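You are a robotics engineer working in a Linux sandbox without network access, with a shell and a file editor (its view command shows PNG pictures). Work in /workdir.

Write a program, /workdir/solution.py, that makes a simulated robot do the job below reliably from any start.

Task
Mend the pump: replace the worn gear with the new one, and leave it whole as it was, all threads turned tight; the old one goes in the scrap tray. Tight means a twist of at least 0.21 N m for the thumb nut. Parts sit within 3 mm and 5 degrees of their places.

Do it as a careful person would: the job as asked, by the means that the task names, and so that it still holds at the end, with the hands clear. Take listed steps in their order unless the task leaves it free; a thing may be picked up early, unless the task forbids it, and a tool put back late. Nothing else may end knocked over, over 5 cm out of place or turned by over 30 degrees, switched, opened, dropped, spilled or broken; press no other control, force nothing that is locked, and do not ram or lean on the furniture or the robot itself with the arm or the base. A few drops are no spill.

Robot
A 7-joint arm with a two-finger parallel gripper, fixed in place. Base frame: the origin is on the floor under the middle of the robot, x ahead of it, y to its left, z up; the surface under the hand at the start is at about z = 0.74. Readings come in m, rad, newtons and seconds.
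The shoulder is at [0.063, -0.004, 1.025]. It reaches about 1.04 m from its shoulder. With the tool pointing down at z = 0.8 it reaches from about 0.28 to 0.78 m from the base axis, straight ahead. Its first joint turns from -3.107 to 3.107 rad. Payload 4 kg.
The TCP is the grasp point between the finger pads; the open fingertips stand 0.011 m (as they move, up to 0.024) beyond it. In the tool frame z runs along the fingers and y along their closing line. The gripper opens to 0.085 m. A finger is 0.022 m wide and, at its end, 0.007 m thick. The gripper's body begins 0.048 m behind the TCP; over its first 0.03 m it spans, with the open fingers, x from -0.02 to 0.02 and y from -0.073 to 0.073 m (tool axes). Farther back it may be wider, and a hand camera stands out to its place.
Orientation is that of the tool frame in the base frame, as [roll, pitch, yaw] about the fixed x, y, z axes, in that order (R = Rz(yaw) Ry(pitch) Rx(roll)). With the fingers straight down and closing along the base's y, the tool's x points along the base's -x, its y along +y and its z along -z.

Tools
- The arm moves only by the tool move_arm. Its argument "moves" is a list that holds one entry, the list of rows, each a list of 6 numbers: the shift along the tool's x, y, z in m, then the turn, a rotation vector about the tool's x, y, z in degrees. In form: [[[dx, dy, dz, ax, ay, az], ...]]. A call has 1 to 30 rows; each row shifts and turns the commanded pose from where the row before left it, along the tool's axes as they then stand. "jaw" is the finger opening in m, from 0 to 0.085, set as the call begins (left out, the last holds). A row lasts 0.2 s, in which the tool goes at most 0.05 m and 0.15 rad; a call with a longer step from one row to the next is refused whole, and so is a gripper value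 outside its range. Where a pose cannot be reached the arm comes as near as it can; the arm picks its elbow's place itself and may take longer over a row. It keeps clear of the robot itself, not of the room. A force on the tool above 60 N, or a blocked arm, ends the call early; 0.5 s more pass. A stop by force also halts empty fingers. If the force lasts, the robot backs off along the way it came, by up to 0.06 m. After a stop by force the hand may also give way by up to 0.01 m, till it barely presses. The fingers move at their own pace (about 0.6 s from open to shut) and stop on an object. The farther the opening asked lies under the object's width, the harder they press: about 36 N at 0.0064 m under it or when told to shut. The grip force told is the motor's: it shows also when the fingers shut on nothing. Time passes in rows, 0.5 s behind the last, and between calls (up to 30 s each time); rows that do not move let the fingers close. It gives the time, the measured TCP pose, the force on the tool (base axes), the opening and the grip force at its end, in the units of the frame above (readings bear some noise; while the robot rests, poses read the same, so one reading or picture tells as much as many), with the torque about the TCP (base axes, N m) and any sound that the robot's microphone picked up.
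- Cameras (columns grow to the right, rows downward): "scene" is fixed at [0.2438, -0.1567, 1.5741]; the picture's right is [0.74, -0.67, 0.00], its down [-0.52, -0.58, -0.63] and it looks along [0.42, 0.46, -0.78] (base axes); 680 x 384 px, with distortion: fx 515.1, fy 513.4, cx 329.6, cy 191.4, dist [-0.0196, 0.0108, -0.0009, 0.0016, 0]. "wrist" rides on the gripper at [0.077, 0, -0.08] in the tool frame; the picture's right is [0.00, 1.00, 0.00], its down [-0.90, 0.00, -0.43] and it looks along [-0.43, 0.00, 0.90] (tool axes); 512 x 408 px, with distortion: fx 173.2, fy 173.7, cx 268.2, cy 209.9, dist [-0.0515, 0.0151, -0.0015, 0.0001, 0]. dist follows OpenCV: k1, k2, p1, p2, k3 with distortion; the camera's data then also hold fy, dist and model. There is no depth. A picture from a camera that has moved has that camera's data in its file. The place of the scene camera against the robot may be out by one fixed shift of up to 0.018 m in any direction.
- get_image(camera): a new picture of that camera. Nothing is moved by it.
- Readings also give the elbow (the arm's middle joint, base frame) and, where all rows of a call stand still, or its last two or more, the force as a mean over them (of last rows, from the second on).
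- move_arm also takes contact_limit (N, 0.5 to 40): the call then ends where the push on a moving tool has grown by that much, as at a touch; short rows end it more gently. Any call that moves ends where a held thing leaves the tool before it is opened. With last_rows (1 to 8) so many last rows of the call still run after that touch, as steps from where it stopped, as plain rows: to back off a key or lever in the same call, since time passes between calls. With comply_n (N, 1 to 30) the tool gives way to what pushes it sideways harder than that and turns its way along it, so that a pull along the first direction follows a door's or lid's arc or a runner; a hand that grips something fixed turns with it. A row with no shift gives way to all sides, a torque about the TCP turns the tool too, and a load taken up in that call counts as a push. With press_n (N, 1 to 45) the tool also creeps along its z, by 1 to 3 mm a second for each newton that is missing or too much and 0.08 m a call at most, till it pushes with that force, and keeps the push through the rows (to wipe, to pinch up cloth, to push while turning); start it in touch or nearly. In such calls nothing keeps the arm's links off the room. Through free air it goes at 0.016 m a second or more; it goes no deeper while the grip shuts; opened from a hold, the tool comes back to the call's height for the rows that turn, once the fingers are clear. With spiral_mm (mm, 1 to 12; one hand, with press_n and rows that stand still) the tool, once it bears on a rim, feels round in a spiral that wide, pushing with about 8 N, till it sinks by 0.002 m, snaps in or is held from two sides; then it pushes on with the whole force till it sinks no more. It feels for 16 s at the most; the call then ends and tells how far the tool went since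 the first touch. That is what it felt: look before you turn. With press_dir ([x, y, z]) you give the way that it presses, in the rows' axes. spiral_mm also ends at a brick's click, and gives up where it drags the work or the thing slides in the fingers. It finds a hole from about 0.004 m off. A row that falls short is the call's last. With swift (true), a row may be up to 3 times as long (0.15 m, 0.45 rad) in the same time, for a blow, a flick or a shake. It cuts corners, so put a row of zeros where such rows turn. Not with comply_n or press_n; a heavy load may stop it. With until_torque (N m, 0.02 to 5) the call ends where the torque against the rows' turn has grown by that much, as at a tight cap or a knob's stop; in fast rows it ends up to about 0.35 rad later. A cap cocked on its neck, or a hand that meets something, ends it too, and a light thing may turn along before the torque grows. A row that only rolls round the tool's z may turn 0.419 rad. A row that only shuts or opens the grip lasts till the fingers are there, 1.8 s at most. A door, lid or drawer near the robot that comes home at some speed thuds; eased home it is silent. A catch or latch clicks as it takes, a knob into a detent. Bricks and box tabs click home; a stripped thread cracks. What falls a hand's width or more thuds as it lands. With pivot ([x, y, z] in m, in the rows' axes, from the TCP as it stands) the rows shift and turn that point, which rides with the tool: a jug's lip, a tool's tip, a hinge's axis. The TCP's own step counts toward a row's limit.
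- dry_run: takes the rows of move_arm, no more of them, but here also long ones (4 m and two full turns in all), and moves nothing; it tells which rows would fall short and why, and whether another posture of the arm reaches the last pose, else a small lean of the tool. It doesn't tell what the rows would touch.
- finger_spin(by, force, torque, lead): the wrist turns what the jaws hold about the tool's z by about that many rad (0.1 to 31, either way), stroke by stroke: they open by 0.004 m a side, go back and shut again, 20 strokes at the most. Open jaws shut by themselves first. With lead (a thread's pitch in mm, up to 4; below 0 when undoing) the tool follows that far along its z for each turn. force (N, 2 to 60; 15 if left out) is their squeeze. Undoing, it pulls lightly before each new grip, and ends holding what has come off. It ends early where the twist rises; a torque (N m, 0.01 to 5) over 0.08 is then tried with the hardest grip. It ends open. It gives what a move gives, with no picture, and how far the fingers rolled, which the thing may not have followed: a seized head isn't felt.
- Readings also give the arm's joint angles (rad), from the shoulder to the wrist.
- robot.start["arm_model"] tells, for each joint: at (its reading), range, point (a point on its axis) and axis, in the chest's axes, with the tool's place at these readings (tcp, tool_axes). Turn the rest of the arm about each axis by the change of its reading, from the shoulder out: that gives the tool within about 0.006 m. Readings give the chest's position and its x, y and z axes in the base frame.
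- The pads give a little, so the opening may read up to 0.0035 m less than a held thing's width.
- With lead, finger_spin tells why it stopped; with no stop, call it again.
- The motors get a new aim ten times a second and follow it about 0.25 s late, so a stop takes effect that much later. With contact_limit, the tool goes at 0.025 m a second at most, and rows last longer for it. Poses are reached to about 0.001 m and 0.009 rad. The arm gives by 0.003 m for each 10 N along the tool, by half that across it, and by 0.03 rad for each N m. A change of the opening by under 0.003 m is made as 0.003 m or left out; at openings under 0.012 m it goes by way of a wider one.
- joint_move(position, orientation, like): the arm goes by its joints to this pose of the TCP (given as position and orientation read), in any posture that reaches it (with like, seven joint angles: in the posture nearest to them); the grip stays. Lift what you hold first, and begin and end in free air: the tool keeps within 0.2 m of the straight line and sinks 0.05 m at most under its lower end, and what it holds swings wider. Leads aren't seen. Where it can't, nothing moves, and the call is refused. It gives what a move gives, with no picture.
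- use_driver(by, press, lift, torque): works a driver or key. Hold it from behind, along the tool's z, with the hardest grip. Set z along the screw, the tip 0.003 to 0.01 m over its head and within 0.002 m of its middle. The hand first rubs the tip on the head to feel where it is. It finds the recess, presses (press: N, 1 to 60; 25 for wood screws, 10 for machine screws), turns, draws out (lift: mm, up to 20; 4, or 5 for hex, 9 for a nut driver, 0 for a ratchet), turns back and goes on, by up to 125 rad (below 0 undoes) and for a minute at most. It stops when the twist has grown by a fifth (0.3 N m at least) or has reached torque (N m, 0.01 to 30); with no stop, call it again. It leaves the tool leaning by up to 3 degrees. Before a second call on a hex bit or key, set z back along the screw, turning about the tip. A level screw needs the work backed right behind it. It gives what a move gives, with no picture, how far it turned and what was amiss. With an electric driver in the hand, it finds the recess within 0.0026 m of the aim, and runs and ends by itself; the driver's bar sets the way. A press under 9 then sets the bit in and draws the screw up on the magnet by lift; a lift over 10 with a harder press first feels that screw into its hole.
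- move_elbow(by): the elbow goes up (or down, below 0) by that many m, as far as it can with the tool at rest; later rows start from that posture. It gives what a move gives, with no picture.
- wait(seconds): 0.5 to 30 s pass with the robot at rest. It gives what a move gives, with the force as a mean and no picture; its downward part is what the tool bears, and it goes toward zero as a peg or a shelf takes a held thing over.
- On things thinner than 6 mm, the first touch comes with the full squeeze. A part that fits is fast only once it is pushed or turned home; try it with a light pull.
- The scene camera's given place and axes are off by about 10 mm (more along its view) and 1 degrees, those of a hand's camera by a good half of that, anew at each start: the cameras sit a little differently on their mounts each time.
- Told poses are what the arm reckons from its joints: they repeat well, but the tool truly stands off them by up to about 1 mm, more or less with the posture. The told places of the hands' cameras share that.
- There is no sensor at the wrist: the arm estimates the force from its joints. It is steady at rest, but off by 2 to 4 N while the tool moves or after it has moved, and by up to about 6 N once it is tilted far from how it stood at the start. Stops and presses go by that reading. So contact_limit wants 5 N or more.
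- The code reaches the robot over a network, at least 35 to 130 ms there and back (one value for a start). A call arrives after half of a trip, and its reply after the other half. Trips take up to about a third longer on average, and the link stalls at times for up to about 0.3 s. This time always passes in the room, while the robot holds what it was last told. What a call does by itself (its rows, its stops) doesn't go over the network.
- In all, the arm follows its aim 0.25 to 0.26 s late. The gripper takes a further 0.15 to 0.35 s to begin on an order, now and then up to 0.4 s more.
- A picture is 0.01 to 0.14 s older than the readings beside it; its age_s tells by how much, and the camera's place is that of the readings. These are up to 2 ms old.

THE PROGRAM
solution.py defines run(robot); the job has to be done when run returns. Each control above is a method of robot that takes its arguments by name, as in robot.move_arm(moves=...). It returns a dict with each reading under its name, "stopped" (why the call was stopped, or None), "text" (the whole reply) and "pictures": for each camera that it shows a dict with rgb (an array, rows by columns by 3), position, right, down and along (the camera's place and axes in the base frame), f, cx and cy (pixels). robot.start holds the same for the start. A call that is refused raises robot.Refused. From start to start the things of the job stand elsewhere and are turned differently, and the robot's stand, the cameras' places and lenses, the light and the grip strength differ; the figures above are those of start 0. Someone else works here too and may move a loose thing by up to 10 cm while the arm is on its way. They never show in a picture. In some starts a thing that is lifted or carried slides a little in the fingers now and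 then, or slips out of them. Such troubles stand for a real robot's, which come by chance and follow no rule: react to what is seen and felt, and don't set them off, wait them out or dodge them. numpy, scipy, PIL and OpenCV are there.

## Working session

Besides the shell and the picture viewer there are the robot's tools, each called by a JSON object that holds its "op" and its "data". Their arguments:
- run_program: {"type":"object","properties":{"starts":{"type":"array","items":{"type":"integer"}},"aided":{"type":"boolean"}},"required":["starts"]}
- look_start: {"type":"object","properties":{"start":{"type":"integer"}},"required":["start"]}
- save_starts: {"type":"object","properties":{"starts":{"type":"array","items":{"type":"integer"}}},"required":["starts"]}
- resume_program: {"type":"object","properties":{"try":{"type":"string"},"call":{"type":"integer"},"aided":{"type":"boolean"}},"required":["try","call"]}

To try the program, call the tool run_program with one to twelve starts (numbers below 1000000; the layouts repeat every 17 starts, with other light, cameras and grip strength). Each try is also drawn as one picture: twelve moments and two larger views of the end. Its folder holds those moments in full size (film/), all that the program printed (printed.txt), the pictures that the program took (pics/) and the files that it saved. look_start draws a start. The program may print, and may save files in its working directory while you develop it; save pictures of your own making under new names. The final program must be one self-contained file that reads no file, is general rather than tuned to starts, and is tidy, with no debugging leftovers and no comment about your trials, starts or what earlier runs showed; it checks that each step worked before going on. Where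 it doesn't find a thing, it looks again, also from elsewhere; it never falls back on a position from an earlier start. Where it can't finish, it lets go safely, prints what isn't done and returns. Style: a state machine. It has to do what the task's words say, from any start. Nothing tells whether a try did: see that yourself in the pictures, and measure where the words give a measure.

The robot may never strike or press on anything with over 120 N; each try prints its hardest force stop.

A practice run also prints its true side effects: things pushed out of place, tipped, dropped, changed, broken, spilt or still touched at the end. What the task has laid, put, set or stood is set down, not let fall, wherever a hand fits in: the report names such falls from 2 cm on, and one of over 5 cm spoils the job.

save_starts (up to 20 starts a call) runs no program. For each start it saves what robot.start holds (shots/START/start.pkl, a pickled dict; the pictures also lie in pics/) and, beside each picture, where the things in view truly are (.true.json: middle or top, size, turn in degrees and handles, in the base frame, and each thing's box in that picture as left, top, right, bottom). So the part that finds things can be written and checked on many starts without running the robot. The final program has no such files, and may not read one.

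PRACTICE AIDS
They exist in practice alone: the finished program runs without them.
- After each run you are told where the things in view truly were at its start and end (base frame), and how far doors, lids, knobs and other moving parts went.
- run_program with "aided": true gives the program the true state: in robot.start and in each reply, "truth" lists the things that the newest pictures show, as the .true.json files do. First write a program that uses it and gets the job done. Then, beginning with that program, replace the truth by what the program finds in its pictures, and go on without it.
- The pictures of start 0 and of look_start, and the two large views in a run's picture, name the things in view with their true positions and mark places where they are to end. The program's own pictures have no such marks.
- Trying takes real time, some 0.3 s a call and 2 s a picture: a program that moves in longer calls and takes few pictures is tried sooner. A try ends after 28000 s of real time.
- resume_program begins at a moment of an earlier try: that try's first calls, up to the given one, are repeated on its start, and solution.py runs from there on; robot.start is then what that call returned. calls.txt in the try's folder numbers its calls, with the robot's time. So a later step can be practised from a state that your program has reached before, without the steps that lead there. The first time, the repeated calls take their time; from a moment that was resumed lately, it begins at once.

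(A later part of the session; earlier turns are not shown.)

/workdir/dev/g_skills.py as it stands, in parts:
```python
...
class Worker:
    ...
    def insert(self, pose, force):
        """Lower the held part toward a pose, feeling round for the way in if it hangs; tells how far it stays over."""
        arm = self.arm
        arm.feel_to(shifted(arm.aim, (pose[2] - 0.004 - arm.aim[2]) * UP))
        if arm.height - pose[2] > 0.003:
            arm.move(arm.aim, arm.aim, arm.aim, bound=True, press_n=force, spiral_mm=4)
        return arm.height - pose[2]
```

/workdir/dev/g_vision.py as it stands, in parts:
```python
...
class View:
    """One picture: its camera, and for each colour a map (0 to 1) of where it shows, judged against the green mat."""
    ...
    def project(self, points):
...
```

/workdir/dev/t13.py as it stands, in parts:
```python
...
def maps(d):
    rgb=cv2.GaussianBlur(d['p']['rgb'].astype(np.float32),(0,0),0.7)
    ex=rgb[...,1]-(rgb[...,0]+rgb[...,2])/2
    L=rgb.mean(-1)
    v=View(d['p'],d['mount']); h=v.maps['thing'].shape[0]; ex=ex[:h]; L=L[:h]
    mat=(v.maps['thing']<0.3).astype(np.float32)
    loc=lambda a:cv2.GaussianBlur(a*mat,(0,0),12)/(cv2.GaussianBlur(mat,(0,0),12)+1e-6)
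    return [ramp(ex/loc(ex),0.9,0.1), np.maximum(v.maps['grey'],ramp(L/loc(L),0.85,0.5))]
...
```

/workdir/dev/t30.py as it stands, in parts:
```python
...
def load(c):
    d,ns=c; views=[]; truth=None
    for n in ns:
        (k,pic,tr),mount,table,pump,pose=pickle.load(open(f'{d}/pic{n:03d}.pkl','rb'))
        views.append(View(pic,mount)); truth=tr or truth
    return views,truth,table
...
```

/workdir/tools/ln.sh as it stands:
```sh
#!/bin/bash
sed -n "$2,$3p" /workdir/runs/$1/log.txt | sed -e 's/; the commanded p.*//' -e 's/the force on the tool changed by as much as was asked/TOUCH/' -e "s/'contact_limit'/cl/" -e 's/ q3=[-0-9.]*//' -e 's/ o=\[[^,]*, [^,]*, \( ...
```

```bash
cd /workdir; grep -n "SETBACK\|^##" runs/045_start0/log.txt | tr '\n' ';' | cut -c1-2000; echo; a=$(grep -n "DROPPED" runs/045_start0/log.txt | sed -n 2p | cut -d: -f1); b=$(grep -n "DROPPED" runs/045_start0/log.txt | sed -n 4p | cut -d: -f1); tools/ln.sh 045_start0 $a $b 190 | grep -v "image *$\|jaw': 0.085\|search scrap" | cut -c1-200 | head -230
```

```text
12:## OK after 0;45:## OK after 0;114:## OK after 0;187:## OK after 0;198:!! SETBACK the cover slipped out of the fingers;253:## OK after 1;260:## OK after 0;271:## DROPPED;272:## OK after 0;323:## OK after 0;349:## DROPPED;350:## OK after 0;383:!! SETBACK the fingers didn't get hold of the worn gear;416:!! SETBACK the fingers didn't get hold of the worn gear;484:## OK after 2;533:!! SETBACK the worn gear isn't where it was seen;583:!! SETBACK the worn gear isn't where it was seen;638:!! SETBACK the fingers didn't get hold of the worn gear;665:!! SETBACK the fingers didn't get hold of the worn gear;688:!! SETBACK the fingers didn't get hold of the worn gear;715:!! SETBACK the fingers didn't get hold of the worn gear;774:## DROPPED;775:##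 OK after 6;831:## OK after 0;858:## DROPPED;859:## OK after 0;1087:!! SETBACK the scrap tray isn't to be seen;1114:## OK after 1;

## DROPPED
## OK after 0
> scrap_worn_gear (real 667)
 T worn gear [0.732, 0.035, 0.767] y38.0 t68 
 T scrap tray [0.701, 0.01, 0.752] y-90.0 t0
< identify 0.7845056939125061 [0.7006 0.0097 0.7518] t0 askew False
> pick worn gear (real 676)
 search worn gear 3 0.51 [0.7207 0.0364 0.7572] t121 y-36.8 | 0.50 [0.7206 0.0364 0.7573] t121 y-37.3 | 0.50 [0.7311 0.0348 0.7574] t87 y74.7
 search worn gear 3 0.59 [0.7193 0.0361 0.7606] t108 y39.3 | 0.59 [0.7193 0.0362 0.7602] t110 y-44.8 | 0.59 [0.7193 0.0362 0.7602] t110 y-44.9
< identify 0.5234352278709411 [0.7193 0.0361 0.7606] t108 askew True
 [254] move18 {'jaw': 0.03} t=498.6 p=[0.6802 0.0196 0.8117] h=-0.005 q7=-0.07 F=[-0.1, -0.8, 1.2] Mz=0.11 w=0.0301 
 [255] move1 t=500.1 p=[0.6807 0.0199 0.812 ] h=-0.005 q7=-0.07 F=[-0.3, -0.4, 1.3] Mz=0.07 w=0.0301 
 search worn gear 4 0.48 [0.7207 0.0364 0.7571] t121 y-74.7 | 0.48 [0.7209 0.0363 0.757 ] t120 y-38.8 | 0.48 [0.721 0.0363 0.757 ] t120 y-38.6
 search worn gear 4 0.58 [0.7193 0.036 0.7611] t105 y-54.9 | 0.58 [0.7193 0.036 0.7608] t105 y-54.5 | 0.58 [0.7193 0.0362 0.7605] t108 y-50.7
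< identify 0.507811062335968 [0.7193 0.036 0.7611] t105 askew True
 [257] move5 {'jaw': 0.03} t=511.3 p=[0.6824 0.0368 0.8157] h=-0.01 q7=-0.41 F=[-0.1, -1.4, -0.5] Mz=-0.02 w=0.0301 
 [258] move1 t=512.1 p=[0.6834 0.0356 0.8172] h=-0.009 q7=-0.41 F=[-0.3, -1.1, 0.0] Mz=-0.07 w=0.0301 
 [259] move1 t=512.8 p=[0.6824 0.0365 0.8156] h=-0.002 q7=-0.40 F=[0.3, -0.6, -1.3] Mz=-0.12 w=0.0301 
 [260] move9 {cl: 8} t=515.2 p=[0.696 0.036 0.7731] h=-0.002 q7=-0.41 F=[-2.1, 0.1, 0.6] Mz=0.15 w=0.0301 
 [261] move1 {'jaw': 0} t=516.5 p=[0.696 0.0358 0.7733] h=-0.003 q7=-0.40 F=[-0.6, 0.1, -0.6] Mz=0.14 w=0.0 
!! SETBACK the fingers didn't get hold of the worn gear
> get_clear (real 749)
 [262] move1 {'jaw': 0.012} t=517.7 p=[0.6959 0.0358 0.7733] h=-0.003 q7=-0.40 F=[-0.6, 0.1, -0.6] Mz=0.14 w=0.0119 
 [263] move22 {cl: 15} t=522.7 p=[0.6958 0.0359 0.8809] h=-0.003 q7=-0.33 F=[-0.4, 0.1, -1.3] Mz=0.08 w=0.0119 
> scrap_worn_gear (real 752)
 T worn gear [0.712, -0.029, 0.761] y-9.0 t120 
 T scrap tray [0.707, 0.009, 0.752] y-94.0 t0
< identify 0.7961457657814026 [0.7064 0.0092 0.7518] t0 askew False
> pick worn gear (real 763)
 search worn gear 3 0.57 [ 0.7108 -0.0297 0.757 ] t120 y-76.4 | 0.57 [ 0.7108 -0.0297 0.757 ] t120 y-76.4 | 0.49 [ 0.7114 -0.0286 0.7569] t120 y-82.4
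 search worn gear 3 0.58 [ 0.7109 -0.0293 0.7595] t118 y-76.9 | 0.58 [ 0.7109 -0.0293 0.7595] t118 y-76.9 | 0.52 [ 0.7101 -0.0303 0.7598] t116 y-94.9
< identify 0.5665901899337769 [ 0.7108 -0.0297 0.757 ] t120 askew True
 [276] move8 {'jaw': 0.056} t=549.4 p=[ 0.7061 -0.0594 0.8195] h=-0.405 q7=-0.14 F=[-1.5, -1.3, 0.0] Mz=0.05 w=0.0563 
 [277] move1 t=550.1 p=[ 0.7058 -0.0599 0.8183] h=-0.405 q7=-0.14 F=[-1.3, -1.5, 0.7] Mz=0.09 w=0.0563 
 search worn gear 4 0.57 [ 0.7108 -0.0297 0.757 ] t120 y-75.9 | 0.57 [ 0.7108 -0.0297 0.757 ] t120 y-75.9 | 0.49 [ 0.7114 -0.0287 0.7569] t120 y-82.1
 search worn gear 4 0.58 [ 0.7111 -0.0294 0.7593] t119 y-76.2 | 0.58 [ 0.7111 -0.0294 0.7593] t119 y-76.2 | 0.52 [ 0.7102 -0.0303 0.7597] t117 y-94.2
< identify 0.568268895149231 [ 0.7108 -0.0297 0.757 ] t120 askew True
 [279] move9 {cl: 8} t=560.3 p=[ 0.716 -0.0435 0.778 ] h=-0.413 q7=-0.15 F=[-0.9, 0.0, 0.8] Mz=0.02 w=0.0563 
 [280] move1 {'jaw': 0} t=565.8 p=[ 0.7165 -0.0431 0.7798] h=-0.412 q7=-0.16 F=[-1.8, -0.9, 4.1] Mz=-0.06 w=0.0437 
!! SETBACK the fingers didn't get hold of the worn gear
> get_clear (real 825)
 [281] move1 {'jaw': 0.0557} t=567.0 p=[ 0.7161 -0.0433 0.7781] h=-0.412 q7=-0.15 F=[-0.2, 0.0, 1.4] Mz=0.03 w=0.0563 
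 [282] move21 {cl: 15} t=571.7 p=[ 0.7166 -0.0425 0.8788] h=-0.412 q7=-0.21 F=[-3.0, 0.4, 0.4] Mz=-0.11 w=0.0563 
> scrap_worn_gear (real 829)
 T worn gear [0.713, -0.029, 0.761] y-6.0 t120 
 T scrap tray [0.731, 0.009, 0.752] y-113.0 t0
< identify 0.7929001140594483 [0.7299 0.0097 0.7518] t0 askew False
> pick worn gear (real 842)
 search worn gear 3 0.58 [ 0.7121 -0.0288 0.7577] t122 y-70.7 | 0.58 [ 0.7121 -0.0288 0.7577] t122 y-70.7 | 0.55 [ 0.7109 -0.0294 0.7575] t122 y-16.2
 search worn gear 3 0.60 [ 0.7124 -0.0289 0.7596] t123 y-70.0 | 0.60 [ 0.7124 -0.0289 0.7596] t123 y-70.0 | 0.59 [ 0.7122 -0.0291 0.7594] t123 y-11.9
< identify 0.4673576283454895 [ 0.7215 -0.0353 0.764 ] t77 askew True
 [295] move5 {'jaw': 0.03} t=597.8 p=[ 0.7344 -0.0465 0.8352] h=-0.642 q7=-0.70 F=[-0.2, -0.2, -0.4] Mz=-0.03 w=0.0297 
 [296] move1 t=598.5 p=[ 0.7351 -0.0442 0.836 ] h=-0.653 q7=-0.71 F=[-1.4, -0.4, 0.5] Mz=0.0 w=0.0297 
 [297] move1 t=599.3 p=[ 0.7343 -0.045 0.8345] h=-0.653 q7=-0.71 F=[-0.9, 0.0, 0.9] Mz=-0.03 w=0.0297 
 search worn gear 4 0.58 [ 0.7121 -0.0288 0.7577] t122 y-70.9 | 0.58 [ 0.7121 -0.0288 0.7577] t122 y-70.9 | 0.55 [ 0.711 -0.0294 0.7575] t122 y-16.3
 search worn gear 4 0.60 [ 0.7124 -0.0289 0.7597] t123 y-70.2 | 0.60 [ 0.7124 -0.0289 0.7597] t123 y-70.2 | 0.59 [ 0.7123 -0.0291 0.7594] t123 y-11.9
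< identify 0.47018300771713256 [ 0.7215 -0.0354 0.764 ] t76 askew True
 [299] move1 t=607.1 p=[ 0.7342 -0.0448 0.8357] h=-0.653 q7=-0.71 F=[-1.7, -1.1, 0.1] Mz=-0.05 w=0.0297 
 [300] move10 {cl: 8} t=609.8 p=[ 0.7361 -0.0469 0.7906] h=-0.653 q7=-0.73 F=[0.0, 0.4, 0.3] Mz=0.05 w=0.0297 
 [301] move1 {'jaw': 0} t=610.9 p=[ 0.736 -0.0468 0.7904] h=-0.653 q7=-0.73 F=[-0.1, 0.2, 0.4] Mz=0.05 w=0.0115 
> lift worn gear (real 903)
 [302] move7 {cl: 15} t=613.6 p=[ 0.7356 -0.0473 0.8194] h=-0.653 q7=-0.72 F=[-1.1, -0.5, -0.1] Mz=0.06 w=0.0115 
< lift [-0.0447 0. 0.0295] tilt 99.9 yaw -59.4 Grip(width=0.012, opening=0.03, low=0.0345, high=None, cost=0)
 [303] move9 t=616.3 p=[0.7249 0.0146 0.8392] h=-0.785 q7=-1.86 F=[-0.5, 0.3, 1.6] Mz=0.01 w=0.0115 
 T worn gear [0.726, 0.014, 0.797] y-28.0 t166 
 T scrap tray [0.73, 0.009, 0.752] y-113.0 t0
< identify 0 [0.7299 0.0097 0.7518] t0 askew False
 [305] move9 t=619.0 p=[0.6169 0.0412 0.8987] h=-0.787 q7=-0.93 F=[-0.7, -0.4, -0.3] Mz=-0.03 w=0.0115 
 T worn gear [0.595, 0.064, 0.871] y-12.0 t116
 [307] move6 t=621.1 p=[ 0.7383 -0.0284 0.8993] h=-0.786 q7=-0.77 F=[-2.6, 0.6, 0.6] Mz=0.06 w=0.0115 
 T worn gear [0.717, -0.006, 0.872] y-12.0 t116
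 [309] move6 t=623.3 p=[0.7257 0.0912 0.899 ] h=-0.26 q7=-0.45 F=[0.1, 1.3, -1.1] Mz=-0.05 w=0.0115 
 T worn gear [0.696, 0.1, 0.872] y18.0 t116
< identify 0.7994158554077149 [0.7299 0.009 0.7518] t0 askew False
 [311] move28 {cl: 7} t=629.3 p=[0.7265 0.0275 0.808 ] h=-0.672 q7=-1.57 F=[0.6, -0.8, 0.6] Mz=0.07 w=0.0115 stopped in row 25: TOUCH
 [312] move1 {'jaw': 0.03} t=630.4 p=[0.7267 0.0286 0.8081] h=-0.681 q7=-1.58 F=[-1.0, -1.4, 0.8] Mz=0.25 w=0.0304 
 [313] move1 t=631.3 p=[0.7045 0.0508 0.8412] h=-0.681 q7=-1.58 F=[-1.1, -0.7, 1.7] Mz=0.16 w=0.0304 
 T worn gear [0.721, 0.013, 0.763] y43.0 t90 
 T scrap tray [0.729, 0.01, 0.752] y-113.0 t0
< identify 0.7954321193695069 [0.7288 0.0101 0.7518] t0 askew False
## OK after 2
> pick worn gear (real 936)
 search worn gear 3 0.61 [0.7199 0.0117 0.7568] t91 y-135.7 | 0.60 [0.7202 0.0121 0.7567] t91 y-128.3 | 0.59 [0.72 0.0119 0.7566] t91 y-135.3
 search worn gear 3 0.66 [0.7206 0.0126 0.761 ] t92 y-131.7 | 0.66 [0.7205 0.0126 0.7611] t92 y-131.0 | 0.66 [0.7205 0.0126 0.7611] t92 y-131.0
< identify 0.6106207370758057 [0.7199 0.0117 0.7568] t91 askew False
 [326] move30 {'jaw': 0.056} t=662.2 p=[0.6964 0.0384 0.8035] h=2.306 q7=1.00 F=[-0.4, -0.8, 1.4] Mz=0.11 w=0.056 
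 [327] move1 t=663.0 p=[0.6957 0.0381 0.8027] h=2.307 q7=1.00 F=[0.2, -0.2, 1.0] Mz=0.05 w=0.056 
 search worn gear 4 0.61 [0.7198 0.0117 0.7568] t92 y-134.8 | 0.59 [0.72 0.0119 0.7566] t91 y-135.4 | 0.58 [0.7297 0.0017 0.7573] t88 y37.1
 search worn gear 4 0.66 [0.7206 0.0126 0.761 ] t92 y-131.6 | 0.66 [0.7205 0.0126 0.7611] t92 y-131.0 | 0.66 [0.7205 0.0126 0.761 ] t91 y-133.1
< identify 0.6124835014343262 [0.7198 0.0117 0.7568] t92 askew False
 search worn gear 3 0.50 [0.7223 0.01 0.757 ] t120 y-86.7 | 0.50 [0.7223 0.01 0.757 ] t120 y-86.7 | 0.45 [0.7224 0.0104 0.7572] t121 y-36.5
 search worn gear 3 0.67 [0.7321 0.0013 0.7736] t102 y64.7 | 0.64 [0.7227 0.0113 0.7766] t78 y173.6 | 0.64 [0.723 0.0113 0.7772] t78 y172.5
< identify 0.4962662982940674 [0.721 0.0117 0.7617] t94 askew True
 [335] move7 {'jaw': 0.02} t=688.3 p=[0.7028 0.0298 0.8224] h=2.337 q7=1.97 F=[-2.0, -0.4, 1.5] Mz=0.04 w=0.0199 
 [336] move1 t=689.1 p=[0.7036 0.0291 0.8238] h=2.337 q7=1.97 F=[-1.8, 0.5, 0.8] Mz=0.0 w=0.0199 
 [337] move1 t=689.8 p=[0.7043 0.0298 0.8222] h=2.337 q7=1.97 F=[-3.0, 0.2, 1.1] Mz=0.03 w=0.0199 
 search worn gear 4 0.50 [0.7224 0.01 0.757 ] t120 y-85.1 | 0.50 [0.7224 0.01 0.757 ] t120 y-85.1 | 0.44 [0.7272 0.0029 0.7567] t119 y81.1
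 search worn gear 4 0.67 [0.7321 0.0013 0.7735] t101 y62.7 | 0.65 [0.7228 0.0115 0.7764] t78 y172.1 | 0.60 [0.7229 0.0105 0.7796] t78 y-164.6
< identify 0.4969863224029541 [0.7213 0.0116 0.761 ] t100 askew True
 search worn gear 3 0.51 [0.7219 0.0098 0.7568] t120 y-85.2 | 0.51 [0.7219 0.0098 0.7568] t120 y-85.2 | 0.48 [0.7219 0.0097 0.7567] t120 y-74.9
 search worn gear 3 0.66 [0.7316 0.0014 0.7733] t102 y65.1 | 0.65 [0.7222 0.0114 0.776 ] t78 y171.0 | 0.65 [0.7317 0.0011 0.7745] t101 y65.2
< identify 0.5017251896858215 [0.7212 0.0111 0.7601] t100 askew True
 [345] move8 {'jaw': 0.02} t=711.0 p=[0.7122 0.0457 0.8172] h=2.321 q7=1.95 F=[-0.6, -1.4, 1.4] Mz=-0.06 w=0.0199 
 [346] move1 t=711.9 p=[0.7129 0.0449 0.8163] h=2.33 q7=1.94 F=[-0.6, -1.0, 1.6] Mz=0.02 w=0.0199 
 [347] move1 t=713.4 p=[0.7107 0.044 0.8151] h=2.332 q7=1.95 F=[1.2, -0.6, 1.0] Mz=0.0 w=0.0199 
 search worn gear 4 0.50 [0.7219 0.0097 0.7568] t120 y-84.6 | 0.50 [0.7219 0.0097 0.7568] t120 y-84.6 | 0.45 [0.7284 0.0009 0.757 ] t89 y29.6
 search worn gear 4 0.66 [0.7316 0.0013 0.7734] t102 y65.0 | 0.65 [0.7222 0.0114 0.7761] t78 y174.8 | 0.65 [0.7318 0.0012 0.7742] t101 y65.7
< identify 0.5021939802169799 [0.7211 0.0112 0.7603] t100 askew True
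!! SETBACK the worn gear isn't where it was seen
> get_clear (real 1054)
 [349] move1 {'jaw': 0.0319} t=719.5 p=[0.7108 0.0442 0.8153] h=2.332 q7=1.95 F=[1.2, -0.4, 0.8] Mz=-0.01 w=0.0318 
 [350] move13 {cl: 15} t=722.7 p=[0.7114 0.0445 0.8806] h=2.332 q7=2.01 F=[2.2, -1.0, 0.4] Mz=-0.21 w=0.0318 
> pick worn gear (real 1059)
 search worn gear 3 0.52 [0.7222 0.0098 0.757 ] t120 y-87.0 | 0.52 [0.7222 0.0098 0.757 ] t120 y-87.0 | 0.45 [0.7225 0.0102 0.7569] t120 y-50.0
 search worn gear 3 0.64 [0.7326 0.0011 0.7752] t102 y66.1 | 0.64 [0.7327 0.001 0.7754] t102 y66.7 | 0.63 [0.723 0.011 0.7778] t78 y169.8
< identify 0.5069923329353332 [0.7211 0.0119 0.7618] t97 askew True
 [357] move7 {'jaw': 0.02} t=739.9 p=[0.7029 0.0315 0.8223] h=2.311 q7=1.96 F=[-0.9, -0.5, -0.4] Mz=0.02 w=0.0199 
 [358] move1 t=741.4 p=[0.7021 0.0322 0.8212] h=2.319 q7=1.97 F=[-0.9, -0.6, 0.1] Mz=0.08 w=0.0199 
 search worn gear 4 0.52 [0.7221 0.0099 0.757 ] t120 y-86.1 | 0.51 [0.7224 0.0098 0.7569] t120 y-84.1 | 0.44 [0.722 0.0104 0.7571] t120 y-45.8
 search worn gear 4 0.64 [0.7328 0.0011 0.7758] t102 y66.6 | 0.59 [0.7229 0.0102 0.78 ] t77 y-172.8 | 0.58 [0.721 0.0119 0.7617] t100 y-113.1
< identify 0.5098011422157287 [0.721 0.0119 0.7617] t100 askew True
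 search worn gear 3 0.50 [0.7225 0.0097 0.7568] t120 y-82.1 | 0.50 [0.7225 0.0097 0.7568] t120 y-82.1 | 0.46 [0.7223 0.0099 0.7568] t120 y-68.2
 search worn gear 3 0.66 [0.7319 0.0012 0.7734] t102 y67.0 | 0.66 [0.7319 0.0014 0.773 ] t102 y64.6 | 0.65 [0.723 0.0115 0.777 ] t78 y-155.1
< identify 0.48758607387542724 [0.721 0.0121 0.7612] t101 askew True
 [366] move8 {'jaw': 0.02} t=763.0 p=[0.7112 0.0468 0.8161] h=2.314 q7=1.95 F=[-1.4, -0.2, 0.7] Mz=0.04 w=0.0199 
 search worn gear 4 0.50 [0.7227 0.0096 0.7568] t120 y-81.2 | 0.49 [0.7225 0.0097 0.7568] t120 y-83.2 | 0.46 [0.7224 0.0099 0.7568] t120 y-69.0
 search worn gear 4 0.66 [0.7319 0.0014 0.7733] t103 y64.8 | 0.65 [0.7227 0.0115 0.7757] t78 y174.9 | 0.59 [0.7229 0.0106 0.7796] t78 y-171.9
< identify 0.4959217834472656 [0.7215 0.0115 0.7603] t105 askew True
 search worn gear 3 0.52 [0.7223 0.0099 0.7568] t120 y-82.9 | 0.52 [0.7223 0.0099 0.7568] t120 y-82.9 | 0.45 [0.7219 0.0104 0.757 ] t120 y-57.7
 search worn gear 3 0.65 [0.7324 0.0016 0.7744] t102 y64.3 | 0.61 [0.7238 0.0116 0.7798] t77 y170.9 | 0.61 [0.7329 0.0015 0.7768] t104 y67.5
< identify 0.4988241124153137 [0.7216 0.0113 0.7601] t103 askew True
 [374] move9 {'jaw': 0.02} t=784.0 p=[0.7107 0.0469 0.8135] h=2.316 q7=1.93 F=[0.5, -0.8, -0.5] Mz=-0.13 w=0.0199 
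 [375] move1 t=784.9 p=[0.7111 0.0467 0.8145] h=2.314 q7=1.93 F=[1.2, -0.1, 0.5] Mz=-0.14 w=0.0199 
 [376] move1 t=785.6 p=[0.7102 0.0473 0.8144] h=2.314 q7=1.92 F=[0.4, 0.1, 1.2] Mz=-0.08 w=0.0199 
 search worn gear 4 0.52 [0.7221 0.01 0.7569] t120 y-85.9 | 0.52 [0.7223 0.0099 0.7568] t120 y-83.0 | 0.45 [0.7219 0.0104 0.757 ] t120 y-57.2
 search worn gear 4 0.64 [0.7227 0.0117 0.7761] t77 y162.9 | 0.62 [0.7329 0.0015 0.7761] t102 y66.1 | 0.62 [0.7331 0.0014 0.7772] t102 y65.4
< identify 0.5208386778831482 [0.7221 0.01 0.7569] t120 askew True
!! SETBACK the worn gear isn't where it was seen
> get_clear (real 1148)
 [378] move1 {'jaw': 0.0319} t=791.5 p=[0.7101 0.0472 0.8145] h=2.313 q7=1.92 F=[0.5, 1.2, 0.6] Mz=-0.13 w=0.0318 
 [379] move13 {cl: 15} t=794.6 p=[0.7099 0.0473 0.8804] h=2.313 q7=1.97 F=[0.1, -0.9, -1.6] Mz=-0.05 w=0.0318 
> pick worn gear (real 1152)
 search worn gear 3 0.49 [0.7219 0.0102 0.7569] t120 y-87.7 | 0.49 [0.7219 0.0102 0.7569] t120 y-87.7 | 0.44 [0.7243 0.0104 0.757 ] t120 y-120.8
 search worn gear 3 0.62 [0.723 0.0113 0.7771] t77 y173.1 | 0.56 [0.721 0.012 0.7618] t93 y-130.7 | 0.56 [0.7211 0.0121 0.7618] t93 y-131.0
< identify 0.4950637149810791 [0.7215 0.0114 0.7602] t104 askew True
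 [386] move9 {'jaw': 0.02} t=811.5 p=[0.7104 0.0474 0.8153] h=2.311 q7=1.92 F=[1.5, -1.9, 2.2] Mz=-0.17 w=0.0199 
 [387] move1 t=812.2 p=[0.7089 0.0482 0.8128] h=2.32 q7=1.93 F=[1.1, -1.7, -0.5] Mz=-0.08 w=0.0199 
 [388] move1 t=813.0 p=[0.7104 0.0481 0.8128] h=2.32 q7=1.93 F=[0.9, -1.5, -0.9] Mz=-0.05 w=0.0199 
 search worn gear 4 0.50 [0.722 0.0102 0.7569] t120 y-85.6 | 0.50 [0.722 0.0102 0.7569] t120 y-85.6 | 0.44 [0.727 0.0032 0.7568] t120 y84.5
 search worn gear 4 0.62 [0.7328 0.0013 0.7753] t103 y66.9 | 0.60 [0.7236 0.0111 0.779 ] t77 y171.6 | 0.59 [0.7334 0.0011 0.777 ] t103 y67.6
< identify 0.49436383724212646 [0.7211 0.0121 0.7618] t93 askew True
 search worn gear 3 0.48 [0.723 0.0095 0.7568] t120 y-81.0 | 0.45 [0.7224 0.0102 0.7571] t120 y-92.9 | 0.45 [0.7221 0.0098 0.7569] t120 y-70.6
 search worn gear 3 0.66 [0.7318 0.0013 0.7721] t102 y66.1 | 0.66 [0.7318 0.0013 0.7719] t102 y65.3 | 0.65 [0.7223 0.0113 0.7747] t78 y170.4
< identify 0.48818182229995727 [0.7209 0.0119 0.7615] t98 askew True
 [396] move8 {'jaw': 0.02} t=834.1 p=[0.6998 0.0333 0.8202] h=2.331 q7=2.06 F=[0.2, -1.0, -0.3] Mz=0.03 w=0.0199 
 [397] move1 t=834.8 p=[0.7005 0.0324 0.82 ] h=2.341 q7=2.07 F=[0.4, 0.1, -0.1] Mz=-0.03 w=0.0199 
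 [398] move1 t=835.7 p=[0.7011 0.033 0.8217] h=2.332 q7=2.06 F=[-0.7, -0.4, -0.4] Mz=0.02 w=0.0199 
 search worn gear 4 0.45 [0.7222 0.0099 0.757 ] t120 y-91.1 | 0.45 [0.7222 0.0099 0.757 ] t120 y-91.1 | 0.44 [0.7197 0.0129 0.7571] t88 y-145.4
 search worn gear 4 0.66 [0.7317 0.0013 0.7717] t102 y65.7 | 0.66 [0.7223 0.0113 0.7748] t77 y171.8 | 0.56 [0.7228 0.0101 0.7797] t78 y-163.6
< identify 0.4861075806617737 [0.7296 0.0028 0.7609] t101 askew True
 search worn gear 3 0.54 [0.7195 0.0131 0.7569] t88 y-140.4 | 0.54 [0.7195 0.0131 0.7569] t88 y-140.4 | 0.53 [0.7196 0.0133 0.7571] t88 y-142.4
 search worn gear 3 0.62 [0.7208 0.0124 0.7612] t92 y-130.8 | 0.62 [0.7208 0.0124 0.7612] t93 y-130.7 | 0.61 [0.7206 0.0128 0.7617] t88 y-142.9
< identify 0.5461560416221618 [0.7208 0.0124 0.7612] t92 askew True
 [406] move28 {'jaw': 0.056} t=860.4 p=[0.6969 0.0399 0.8075] h=2.309 q7=1.14 F=[0.3, -1.4, 0.5] Mz=0.16 w=0.056 
 [407] move1 t=861.2 p=[0.696 0.0394 0.8063] h=2.309 q7=1.14 F=[-0.5, -0.1, 1.0] Mz=0.16 w=0.056 
 search worn gear 4 0.40 [0.7195 0.013 0.7571] t89 y-139.3 | 0.40 [0.7195 0.013 0.7571] t89 y-139.3 | 0.40 [0.7195 0.0132 0.7571] t89 y-141.8
 search worn gear 4 0.54 [0.7207 0.0128 0.7637] t87 y-146.7 | 0.54 [0.7207 0.0128 0.7637] t87 y-146.7 | 0.53 [0.7206 0.0129 0.7642] t84 y-154.5
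< identify 0.47438424110412597 [0.7207 0.0128 0.7637] t87 askew True
 [409] move6 {'jaw': 0.02} t=869.7 p=[0.689 0.0662 0.8164] h=2.527 q7=1.55 F=[-0.3, -0.7, 0.3] Mz=0.06 w=0.0199 
 [410] move1 t=870.4 p=[0.69 0.0653 0.8162] h=2.525 q7=1.55 F=[-0.8, -0.9, 0.4] Mz=0.13 w=0.0199 
 [411] move9 {cl: 8} t=873.1 p=[0.7014 0.0411 0.7865] h=2.526 q7=1.56 F=[0.2, -1.7, 3.2] Mz=0.13 w=0.0199 stopped in row 9: TOUCH
!! SETBACK the fingers didn't get hold of the worn gear
> get_clear (real 1251)
 [412] move1 {'jaw': 0.0319} t=874.2 p=[0.7003 0.0421 0.7851] h=2.526 q7=1.55 F=[-0.6, -0.6, 0.6] Mz=0.04 w=0.0318 
 [413] move19 {cl: 15} t=878.6 p=[0.6989 0.0421 0.8786] h=2.526 q7=1.68 F=[0.8, -1.7, -0.2] Mz=-0.13 w=0.0318 
> pick worn gear (real 1255)
 T worn gear [0.722, 0.01, 0.763] y43.0 t90 
 T scrap tray [0.73, 0.007, 0.752] y-112.0 t0
 search worn gear 3 0.51 [0.7234 0.007 0.7567] t119 y-86.3 | 0.51 [0.7235 0.0069 0.7567] t119 y-85.1 | 0.50 [0.7207 0.0105 0.7574] t87 y-144.8
 search worn gear 3 0.67 [ 0.7324 -0.0008 0.7727] t100 y62.5 | 0.66 [ 0.7326 -0.0008 0.7726] t99 y67.5 | 0.66 [ 0.7324 -0.0009 0.7724] t99 y65.0
< identify 0.5187808799743652 [0.7306 0.0004 0.7602] t98 askew True
 [420] move8 {'jaw': 0.03} t=897.4 p=[ 0.7398 -0.0309 0.818 ] h=2.344 q7=2.44 F=[-0.3, -0.9, -0.4] Mz=0.06 w=0.0304 
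 [421] move1 t=898.9 p=[ 0.7392 -0.0312 0.8166] h=2.344 q7=2.44 F=[-0.8, 0.4, -0.7] Mz=0.0 w=0.0304 
 [422] move1 t=899.7 p=[ 0.7393 -0.0317 0.8168] h=2.342 q7=2.44 F=[-1.1, 0.5, 0.1] Mz=0.0 w=0.0304 
 search worn gear 4 0.50 [0.721 0.01 0.7572] t88 y-139.4 | 0.50 [0.721 0.01 0.7572] t88 y-139.4 | 0.50 [0.7213 0.0101 0.7573] t88 y-142.6
 search worn gear 4 0.67 [ 0.7324 -0.0009 0.7724] t100 y61.3 | 0.67 [ 0.7325 -0.0007 0.7718] t99 y74.8 | 0.67 [ 0.7328 -0.0006 0.773 ] t100 y120.9
< identify 0.4763753342628479 [ 0.7308 -0.0003 0.7607] t90 askew True
 [424] move5 {'jaw': 0.03} t=908.5 p=[ 0.7441 -0.0165 0.8233] h=2.298 q7=2.24 F=[-0.8, -1.1, 0.7] Mz=-0.04 w=0.0304 
 [425] move1 t=909.2 p=[ 0.7447 -0.0158 0.8233] h=2.307 q7=2.24 F=[-0.7, -1.4, -1.0] Mz=-0.02 w=0.0304 
 [426] move9 {cl: 8} t=911.6 p=[ 0.7447 -0.0157 0.7784] h=2.307 q7=2.24 F=[-1.1, -0.1, 1.1] Mz=0.11 w=0.0304 
 [427] move1 {'jaw': 0} t=913.0 p=[ 0.7447 -0.0157 0.7787] h=2.307 q7=2.24 F=[-1.1, 0.0, 1.4] Mz=0.11 w=0.0 
!! SETBACK the fingers didn't get hold of the worn gear
> get_clear (real 1295)
 [428] move1 {'jaw': 0.012} t=914.2 p=[ 0.7447 -0.0157 0.7787] h=2.307 q7=2.24 F=[-1.1, -0.1, 1.4] Mz=0.11 w=0.0119 
 [429] move21 {cl: 15} t=918.9 p=[ 0.7449 -0.0156 0.8795] h=2.307 q7=2.26 F=[-0.9, -2.1, -1.7] Mz=0.08 w=0.0119 
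> pick worn gear (real 1299)
 T worn gear [0.715, 0.012, 0.762] y61.0 t90
 search worn gear 3 0.56 [0.7128 0.0123 0.757 ] t87 y-129.8 | 0.56 [0.7129 0.0124 0.757 ] t87 y-129.5 | 0.54 [0.7249 0.0056 0.7565] t94 y69.6
 search worn gear 3 0.62 [0.7257 0.0054 0.76 ] t99 y85.4 | 0.62 [0.7256 0.0053 0.76 ] t99 y84.5 | 0.62 [0.7256 0.0053 0.76 ] t99 y84.4
< identify 0.5557056665420532 [0.7128 0.0123 0.757 ] t87 askew True
 [436] move15 {'jaw': 0.056} t=938.0 p=[0.6793 0.0328 0.7981] h=-0.53 q7=-0.93 F=[0.2, -0.2, -0.1] Mz=-0.02 w=0.0563 
 [437] move1 t=938.7 p=[0.6791 0.0323 0.7988] h=-0.539 q7=-0.93 F=[0.0, -2.2, 1.2] Mz=0.12 w=0.0563 
 [438] move1 t=939.6 p=[0.679 0.0319 0.7991] h=-0.532 q7=-0.93 F=[-0.6, -2.0, 1.1] Mz=0.16 w=0.0563 
 search worn gear 4 0.56 [0.7128 0.0124 0.757 ] t87 y-129.9 | 0.54 [0.7249 0.0056 0.7565] t94 y69.6 | 0.52 [0.7244 0.0062 0.7567] t120 y116.1
 search worn gear 4 0.62 [0.7257 0.0054 0.7601] t99 y85.3 | 0.62 [0.7256 0.0053 0.76 ] t99 y84.5 | 0.62 [0.7255 0.0052 0.76 ] t98 y83.3
< identify 0.5552025437355042 [0.7128 0.0124 0.757 ] t87 askew True
 [440] move10 {cl: 8} t=948.0 p=[0.6962 0.0227 0.7861] h=-0.531 q7=-0.93 F=[0.2, -1.7, 0.5] Mz=0.13 w=0.0563 stopped in row 8: TOUCH
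!! SETBACK the fingers didn't get hold of the worn gear
> get_clear (real 1332)
 [441] move1 {'jaw': 0.0683} t=949.1 p=[0.6961 0.0226 0.7847] h=-0.531 q7=-0.93 F=[-0.3, -0.7, -0.7] Mz=0.03 w=0.0683 
 [442] move19 {cl: 15} t=953.5 p=[0.6966 0.0226 0.8784] h=-0.531 q7=-0.85 F=[-2.1, -1.7, -0.3] Mz=0.15 w=0.0683 
> pick worn gear (real 1337)
 T worn gear [0.721, 0.01, 0.763] y64.0 t90 
 T scrap tray [0.736, 0.006, 0.752] y-110.0 t0
 search worn gear 3 0.55 [0.719 0.0104 0.7576] t87 y-122.8 | 0.55 [0.7189 0.0103 0.7576] t87 y-123.0 | 0.50 [0.7314 0.0043 0.7569] t93 y67.7
 search worn gear 3 0.62 [0.7196 0.0111 0.7621] t86 y-132.4 | 0.62 [0.7196 0.0111 0.7621] t86 y-132.4 | 0.61 [0.7196 0.011 0.7621] t86 y-132.2
< identify 0.5529041886329651 [0.719 0.0104 0.7576] t87 askew True
 [449] move5 {'jaw': 0.03} t=969.4 p=[0.7032 0.017 0.8207] h=-0.482 q7=-0.37 F=[-0.4, 0.0, -0.2] Mz=0.02 w=0.0304 
 [450] move1 t=970.1 p=[0.7028 0.0187 0.8204] h=-0.482 q7=-0.37 F=[0.4, 0.4, -0.5] Mz=0.03 w=0.0304 
 [451] move1 t=970.9 p=[0.7038 0.0178 0.8217] h=-0.482 q7=-0.37 F=[0.0, 1.0, 0.0] Mz=0.05 w=0.0304 
 search worn gear 4 0.54 [0.7191 0.011 0.7576] t86 y-126.3 | 0.54 [0.7192 0.011 0.7576] t86 y-126.0 | 0.50 [0.7309 0.0039 0.7565] t94 y70.9
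 search worn gear 4 0.61 [0.7195 0.0106 0.7612] t85 y-131.1 | 0.61 [0.7195 0.0106 0.7613] t85 y-131.1 | 0.61 [0.7196 0.0109 0.7613] t85 y-132.1
< identify 0.5434021282196044 [0.7195 0.0106 0.7612] t85 askew True
 [453] move3 {'jaw': 0.03} t=978.9 p=[0.7055 0.0177 0.8255] h=-0.466 q7=-0.36 F=[0.6, 0.0, -0.7] Mz=-0.13 w=0.0304 
 [454] move1 t=979.6 p=[0.7054 0.0175 0.8252] h=-0.457 q7=-0.36 F=[0.3, 0.1, 0.2] Mz=-0.1 w=0.0304 
 [455] move1 t=980.4 p=[0.7058 0.017 0.8261] h=-0.458 q7=-0.35 F=[-0.8, 0.8, -0.3] Mz=-0.11 w=0.0304 
 [456] move10 {cl: 8} t=983.1 p=[0.7027 0.0191 0.788 ] h=-0.457 q7=-0.35 F=[0.7, -0.1, 2.3] Mz=0.04 w=0.0304 stopped in row 10: TOUCH
!! SETBACK the fingers didn't get hold of the worn gear
> get_clear (real 1376)
 [457] move1 {'jaw': 0.0424} t=984.3 p=[0.7034 0.0182 0.7878] h=-0.457 q7=-0.35 F=[0.8, 0.0, 0.2] Mz=0.03 w=0.0423 
```

```bash
cd /workdir; tools/ln.sh 045_start0 715 790 190 | grep -v "image *$\|search scrap" | cut -c1-200 | head -80; cd dev; cat > t33.py <<'E'
import sys,pickle
sys.path.insert(0,'/workdir/dev')
from g_job import *
from PIL import Image
rows=[]
for d,ns in [('045_start0',[249,251,253,256]),('045_start0',[321,323,325,328]),('045_start0',[330,332,334,338])]:
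    row=[];row2=[];truth=None
    L=[pickle.load(open(f'/workdir/runs/{d}/pic{n:03d}.pkl','rb')) for n in ns]
    for (k,pic,tr),mount,table,pump,pose in L: truth=tr or truth
    views=[View(l[0][1],l[1]) for l in L]
    t=[t for t in truth if t['name']=='worn gear'][0]
    for l,v in zip(L,views):
        u,w=v.project(np.array(t['centre'])).astype(int)
        c=l[0][1]['rgb'][max(w-40,0):w+40,max(u-40,0):u+40]
        row.append(cv2.resize(c,(200,200),interpolation=cv2.INTER_CUBIC))
        m=np.zeros(l[0][1]['rgb'].shape); h=v.maps['brown'].shape[0]; m[:h,:,0]=v.maps['brown']; m[:h,:,1]=v.maps['grey']; m[:h,:,2]=v.maps['yellow']*0.6
        row.append(cv2.resize((m[max(w-40,0):w+40,max(u-40,0):u+40]*255).astype(np.uint8),(200,200),interpolation=cv2.INTER_CUBIC))
    rows.append(np.hstack(row))
Image.fromarray(np.vstack(rows)).save('/workdir/view/tray_gear.png')
E
python3 t33.py
```

```text
!! SETBACK the fingers didn't get hold of the worn gear
> get_clear (real 1376)
 [457] move1 {'jaw': 0.0424} t=984.3 p=[0.7034 0.0182 0.7878] h=-0.457 q7=-0.35 F=[0.8, 0.0, 0.2] Mz=0.03 w=0.0423 
 [458] move19 {cl: 15} t=988.6 p=[0.7032 0.0188 0.8793] h=-0.457 q7=-0.37 F=[-2.2, -0.6, -1.2] Mz=0.05 w=0.0423 
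> pick worn gear (real 1380)
 [459] move5 {'jaw': 0.085} t=990.8 p=[0.5987 0.0303 0.899 ] h=-0.452 q7=-0.37 F=[-1.0, -0.5, 0.7] Mz=-0.04 w=0.0847 
 T scrap tray [0.737, 0.006, 0.752] y-110.0 t0
 [461] move6 {'jaw': 0.085} t=992.8 p=[ 0.7197 -0.0392 0.8987] h=-0.454 q7=-0.30 F=[-1.1, 0.2, 0.9] Mz=-0.01 w=0.0847 
 [463] move6 {'jaw': 0.085} t=994.8 p=[0.7197 0.1006 0.9021] h=-0.452 q7=-0.52 F=[-0.9, -0.8, 0.6] Mz=-0.14 w=0.0847 
 search worn gear 3 0.55 [0.7193 0.0105 0.7577] t87 y-124.1 | 0.54 [0.7198 0.0115 0.7575] t86 y-127.1 | 0.51 [0.7195 0.0112 0.7573] t88 y-129.2
 search worn gear 3 0.60 [0.732 0.0046 0.7607] t96 y79.8 | 0.60 [0.732 0.0046 0.7607] t96 y79.8 | 0.60 [0.7197 0.0109 0.7616] t85 y-134.5
< identify 0.5347704219818115 [0.732 0.0046 0.7607] t96 askew True
 [465] move5 {'jaw': 0.03} t=1003.4 p=[ 0.747 -0.0236 0.8168] h=-0.494 q7=-0.23 F=[0.0, -0.6, 0.9] Mz=0.06 w=0.0304 
 [466] move1 t=1004.2 p=[ 0.7481 -0.0221 0.8186] h=-0.494 q7=-0.24 F=[0.0, -0.8, -0.1] Mz=0.03 w=0.0304 
 search worn gear 4 0.55 [0.7195 0.0107 0.7576] t87 y-123.6 | 0.54 [0.7198 0.0115 0.7576] t86 y-127.2 | 0.53 [0.7195 0.011 0.7574] t88 y-128.3
 search worn gear 4 0.61 [0.7197 0.0109 0.7615] t85 y-134.6 | 0.61 [0.732 0.0046 0.7607] t96 y79.8 | 0.61 [0.732 0.0046 0.7607] t96 y79.8
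< identify 0.5351603555679321 [0.732 0.0046 0.7607] t96 askew True
 [468] move6 {'jaw': 0.085} t=1011.2 p=[0.6126 0.0266 0.8992] h=-0.51 q7=-0.41 F=[0.1, -0.9, -0.9] Mz=-0.02 w=0.0851 
 [470] move6 {'jaw': 0.085} t=1013.2 p=[ 0.7329 -0.0434 0.8983] h=-0.51 q7=-0.36 F=[-0.1, -1.4, 0.4] Mz=-0.03 w=0.0851 
 [472] move6 {'jaw': 0.085} t=1015.3 p=[0.7272 0.0736 0.8992] h=0.015 q7=-0.04 F=[-0.6, -1.5, 0.9] Mz=0.09 w=0.0851 
 search worn gear 3 0.53 [0.7203 0.0105 0.757 ] t89 y-121.0 | 0.53 [0.7206 0.0104 0.7568] t90 y-119.6 | 0.50 [0.7203 0.0115 0.7574] t88 y-127.7
 search worn gear 3 0.63 [0.7206 0.0104 0.7616] t92 y-111.2 | 0.62 [0.7209 0.0103 0.7615] t94 y-105.8 | 0.62 [0.7209 0.0103 0.7615] t94 y-105.8
< identify 0.5092239904403686 [0.7327 0.004 0.7622] t89 askew True
 [474] move6 {'jaw': 0.03} t=1025.3 p=[ 0.7495 -0.0052 0.8249] h=-0.494 q7=-0.40 F=[-1.4, -1.8, -0.4] Mz=-0.02 w=0.0301 
 search worn gear 4 0.54 [0.7209 0.0103 0.7568] t92 y-115.8 | 0.53 [0.7204 0.0105 0.7569] t89 y-120.7 | 0.50 [0.7203 0.0115 0.7574] t88 y-127.7
 search worn gear 4 0.63 [0.7209 0.0103 0.7615] t94 y-106.8 | 0.63 [0.7209 0.0103 0.7615] t94 y-106.1 | 0.62 [0.7207 0.0105 0.7615] t93 y-111.3
< identify 0.5206966924667358 [0.7214 0.0094 0.7615] t99 askew True
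 [476] move6 {'jaw': 0.085} t=1033.0 p=[0.6015 0.0313 0.8993] h=-0.496 q7=-0.41 F=[1.3, 0.8, -0.2] Mz=-0.18 w=0.0851 
 [478] move6 {'jaw': 0.085} t=1035.0 p=[ 0.723 -0.0383 0.8991] h=-0.494 q7=-0.34 F=[-0.3, -1.2, 1.1] Mz=-0.02 w=0.0851 
 [480] move6 {'jaw': 0.085} t=1037.1 p=[0.7159 0.0771 0.8992] h=0.028 q7=-0.03 F=[-0.5, -1.2, 0.2] Mz=-0.02 w=0.0851 
 search worn gear 3 0.56 [0.7197 0.01 0.7575] t87 y-122.5 | 0.56 [0.7197 0.01 0.7575] t87 y-122.5 | 0.53 [0.7198 0.0107 0.7573] t88 y-127.8
 search worn gear 3 0.61 [0.7201 0.0101 0.761 ] t89 y-120.1 | 0.61 [0.7201 0.0109 0.7616] t86 y-130.2 | 0.61 [0.7201 0.0109 0.7616] t86 y-130.4
< identify 0.41437822341918945 [0.7207 0.0102 0.761 ] t92 askew True
 [482] move6 {'jaw': 0.03} t=1046.5 p=[0.7008 0.0206 0.8229] h=-0.476 q7=-0.38 F=[-0.4, -1.8, -0.4] Mz=0.07 w=0.0304 
 search worn gear 4 0.56 [0.7194 0.0107 0.7576] t86 y-125.3 | 0.53 [0.7193 0.0103 0.7577] t87 y-122.8 | 0.49 [0.7313 0.0041 0.7567] t94 y67.8
 search worn gear 4 0.62 [0.7199 0.0105 0.7612] t86 y-130.5 | 0.62 [0.7199 0.0106 0.7612] t86 y-130.4 | 0.62 [0.7199 0.0104 0.7613] t86 y-129.5
< identify 0.5248310494422912 [0.7322 0.0044 0.7603] t96 askew True
 [484] move5 {'jaw': 0.03} t=1055.7 p=[ 0.7497 -0.0222 0.821 ] h=-0.461 q7=-0.22 F=[-1.1, -0.9, 0.8] Mz=-0.07 w=0.0304 
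 [485] move1 t=1056.4 p=[ 0.7486 -0.0222 0.8172] h=-0.461 q7=-0.21 F=[-0.1, -0.5, -0.4] Mz=0.02 w=0.0304 
 [486] move1 t=1057.2 p=[ 0.7487 -0.0217 0.8176] h=-0.461 q7=-0.22 F=[-1.0, -0.8, 0.4] Mz=-0.04 w=0.0304 
 [487] move9 {cl: 8} t=1059.5 p=[ 0.7504 -0.0094 0.7752] h=-0.461 q7=-0.20 F=[0.4, 0.9, 0.5] Mz=0.09 w=0.0304 
 [488] move1 {'jaw': 0} t=1060.8 p=[ 0.7501 -0.0094 0.7759] h=-0.461 q7=-0.20 F=[-0.9, 0.2, 0.1] Mz=0.02 w=0.0115 
> lift worn gear (real 1479)
 [489] move7 {cl: 15} t=1062.8 p=[ 0.7499 -0.009 0.8056] h=-0.461 q7=-0.22 F=[-0.4, -1.5, 0.4] Mz=-0.15 w=0.0115 
< lift [-0.0454 0. 0.0183] tilt 89.9 yaw -91.8 Grip(width=0.012, opening=0.03, low=0.0345, high=None, cost=0)
 [490] move6 t=1064.6 p=[ 0.7334 -0.0155 0.8634] h=-0.471 q7=-0.36 F=[1.3, 0.0, -0.7] Mz=-0.1 w=0.0115 
 [491] move1 {'jaw': 0.06} t=1066.2 p=[ 0.7333 -0.0152 0.8635] h=-0.471 q7=-0.37 F=[1.1, 0.1, 0.2] Mz=-0.11 w=0.0609 
## DROPPED
## OK after 6
> scrap_worn_gear (real 1485)
 [492] move6 {'jaw': 0.085} t=1068.5 p=[0.6081 0.0307 0.8993] h=-0.473 q7=-0.38 F=[2.2, -1.6, 0.5] Mz=0.11 w=0.0851 
 T worn gear [0.733, -0.028, 0.761] y68.0 t120 
 T scrap tray [0.742, 0.004, 0.752] y-108.0 t0
 [494] move6 {'jaw': 0.085} t=1070.5 p=[ 0.7288 -0.0388 0.8991] h=-0.473 q7=-0.33 F=[-1.4, -0.9, -1.5] Mz=0.04 w=0.0851 
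 [496] move6 {'jaw': 0.085} t=1072.6 p=[0.7237 0.0777 0.8992] h=0.052 q7=-0.00 F=[-0.6, -1.6, 1.2] Mz=-0.01 w=0.0851 
< identify 0.7779785680770874 [0.7412 0.0044 0.7518] t0 askew False
> pick worn gear (real 1493)
 [498] move6 {'jaw': 0.085} t=1074.8 p=[ 0.6111 -0.0317 0.8993] h=0.051 q7=0.21 F=[1.2, -1.0, -0.6] Mz=0.04 w=0.0851 
 [500] move6 {'jaw': 0.085} t=1076.8 p=[ 0.7311 -0.1009 0.8987] h=0.051 q7=0.26 F=[-2.5, -0.1, 1.0] Mz=-0.05 w=0.0851 
```

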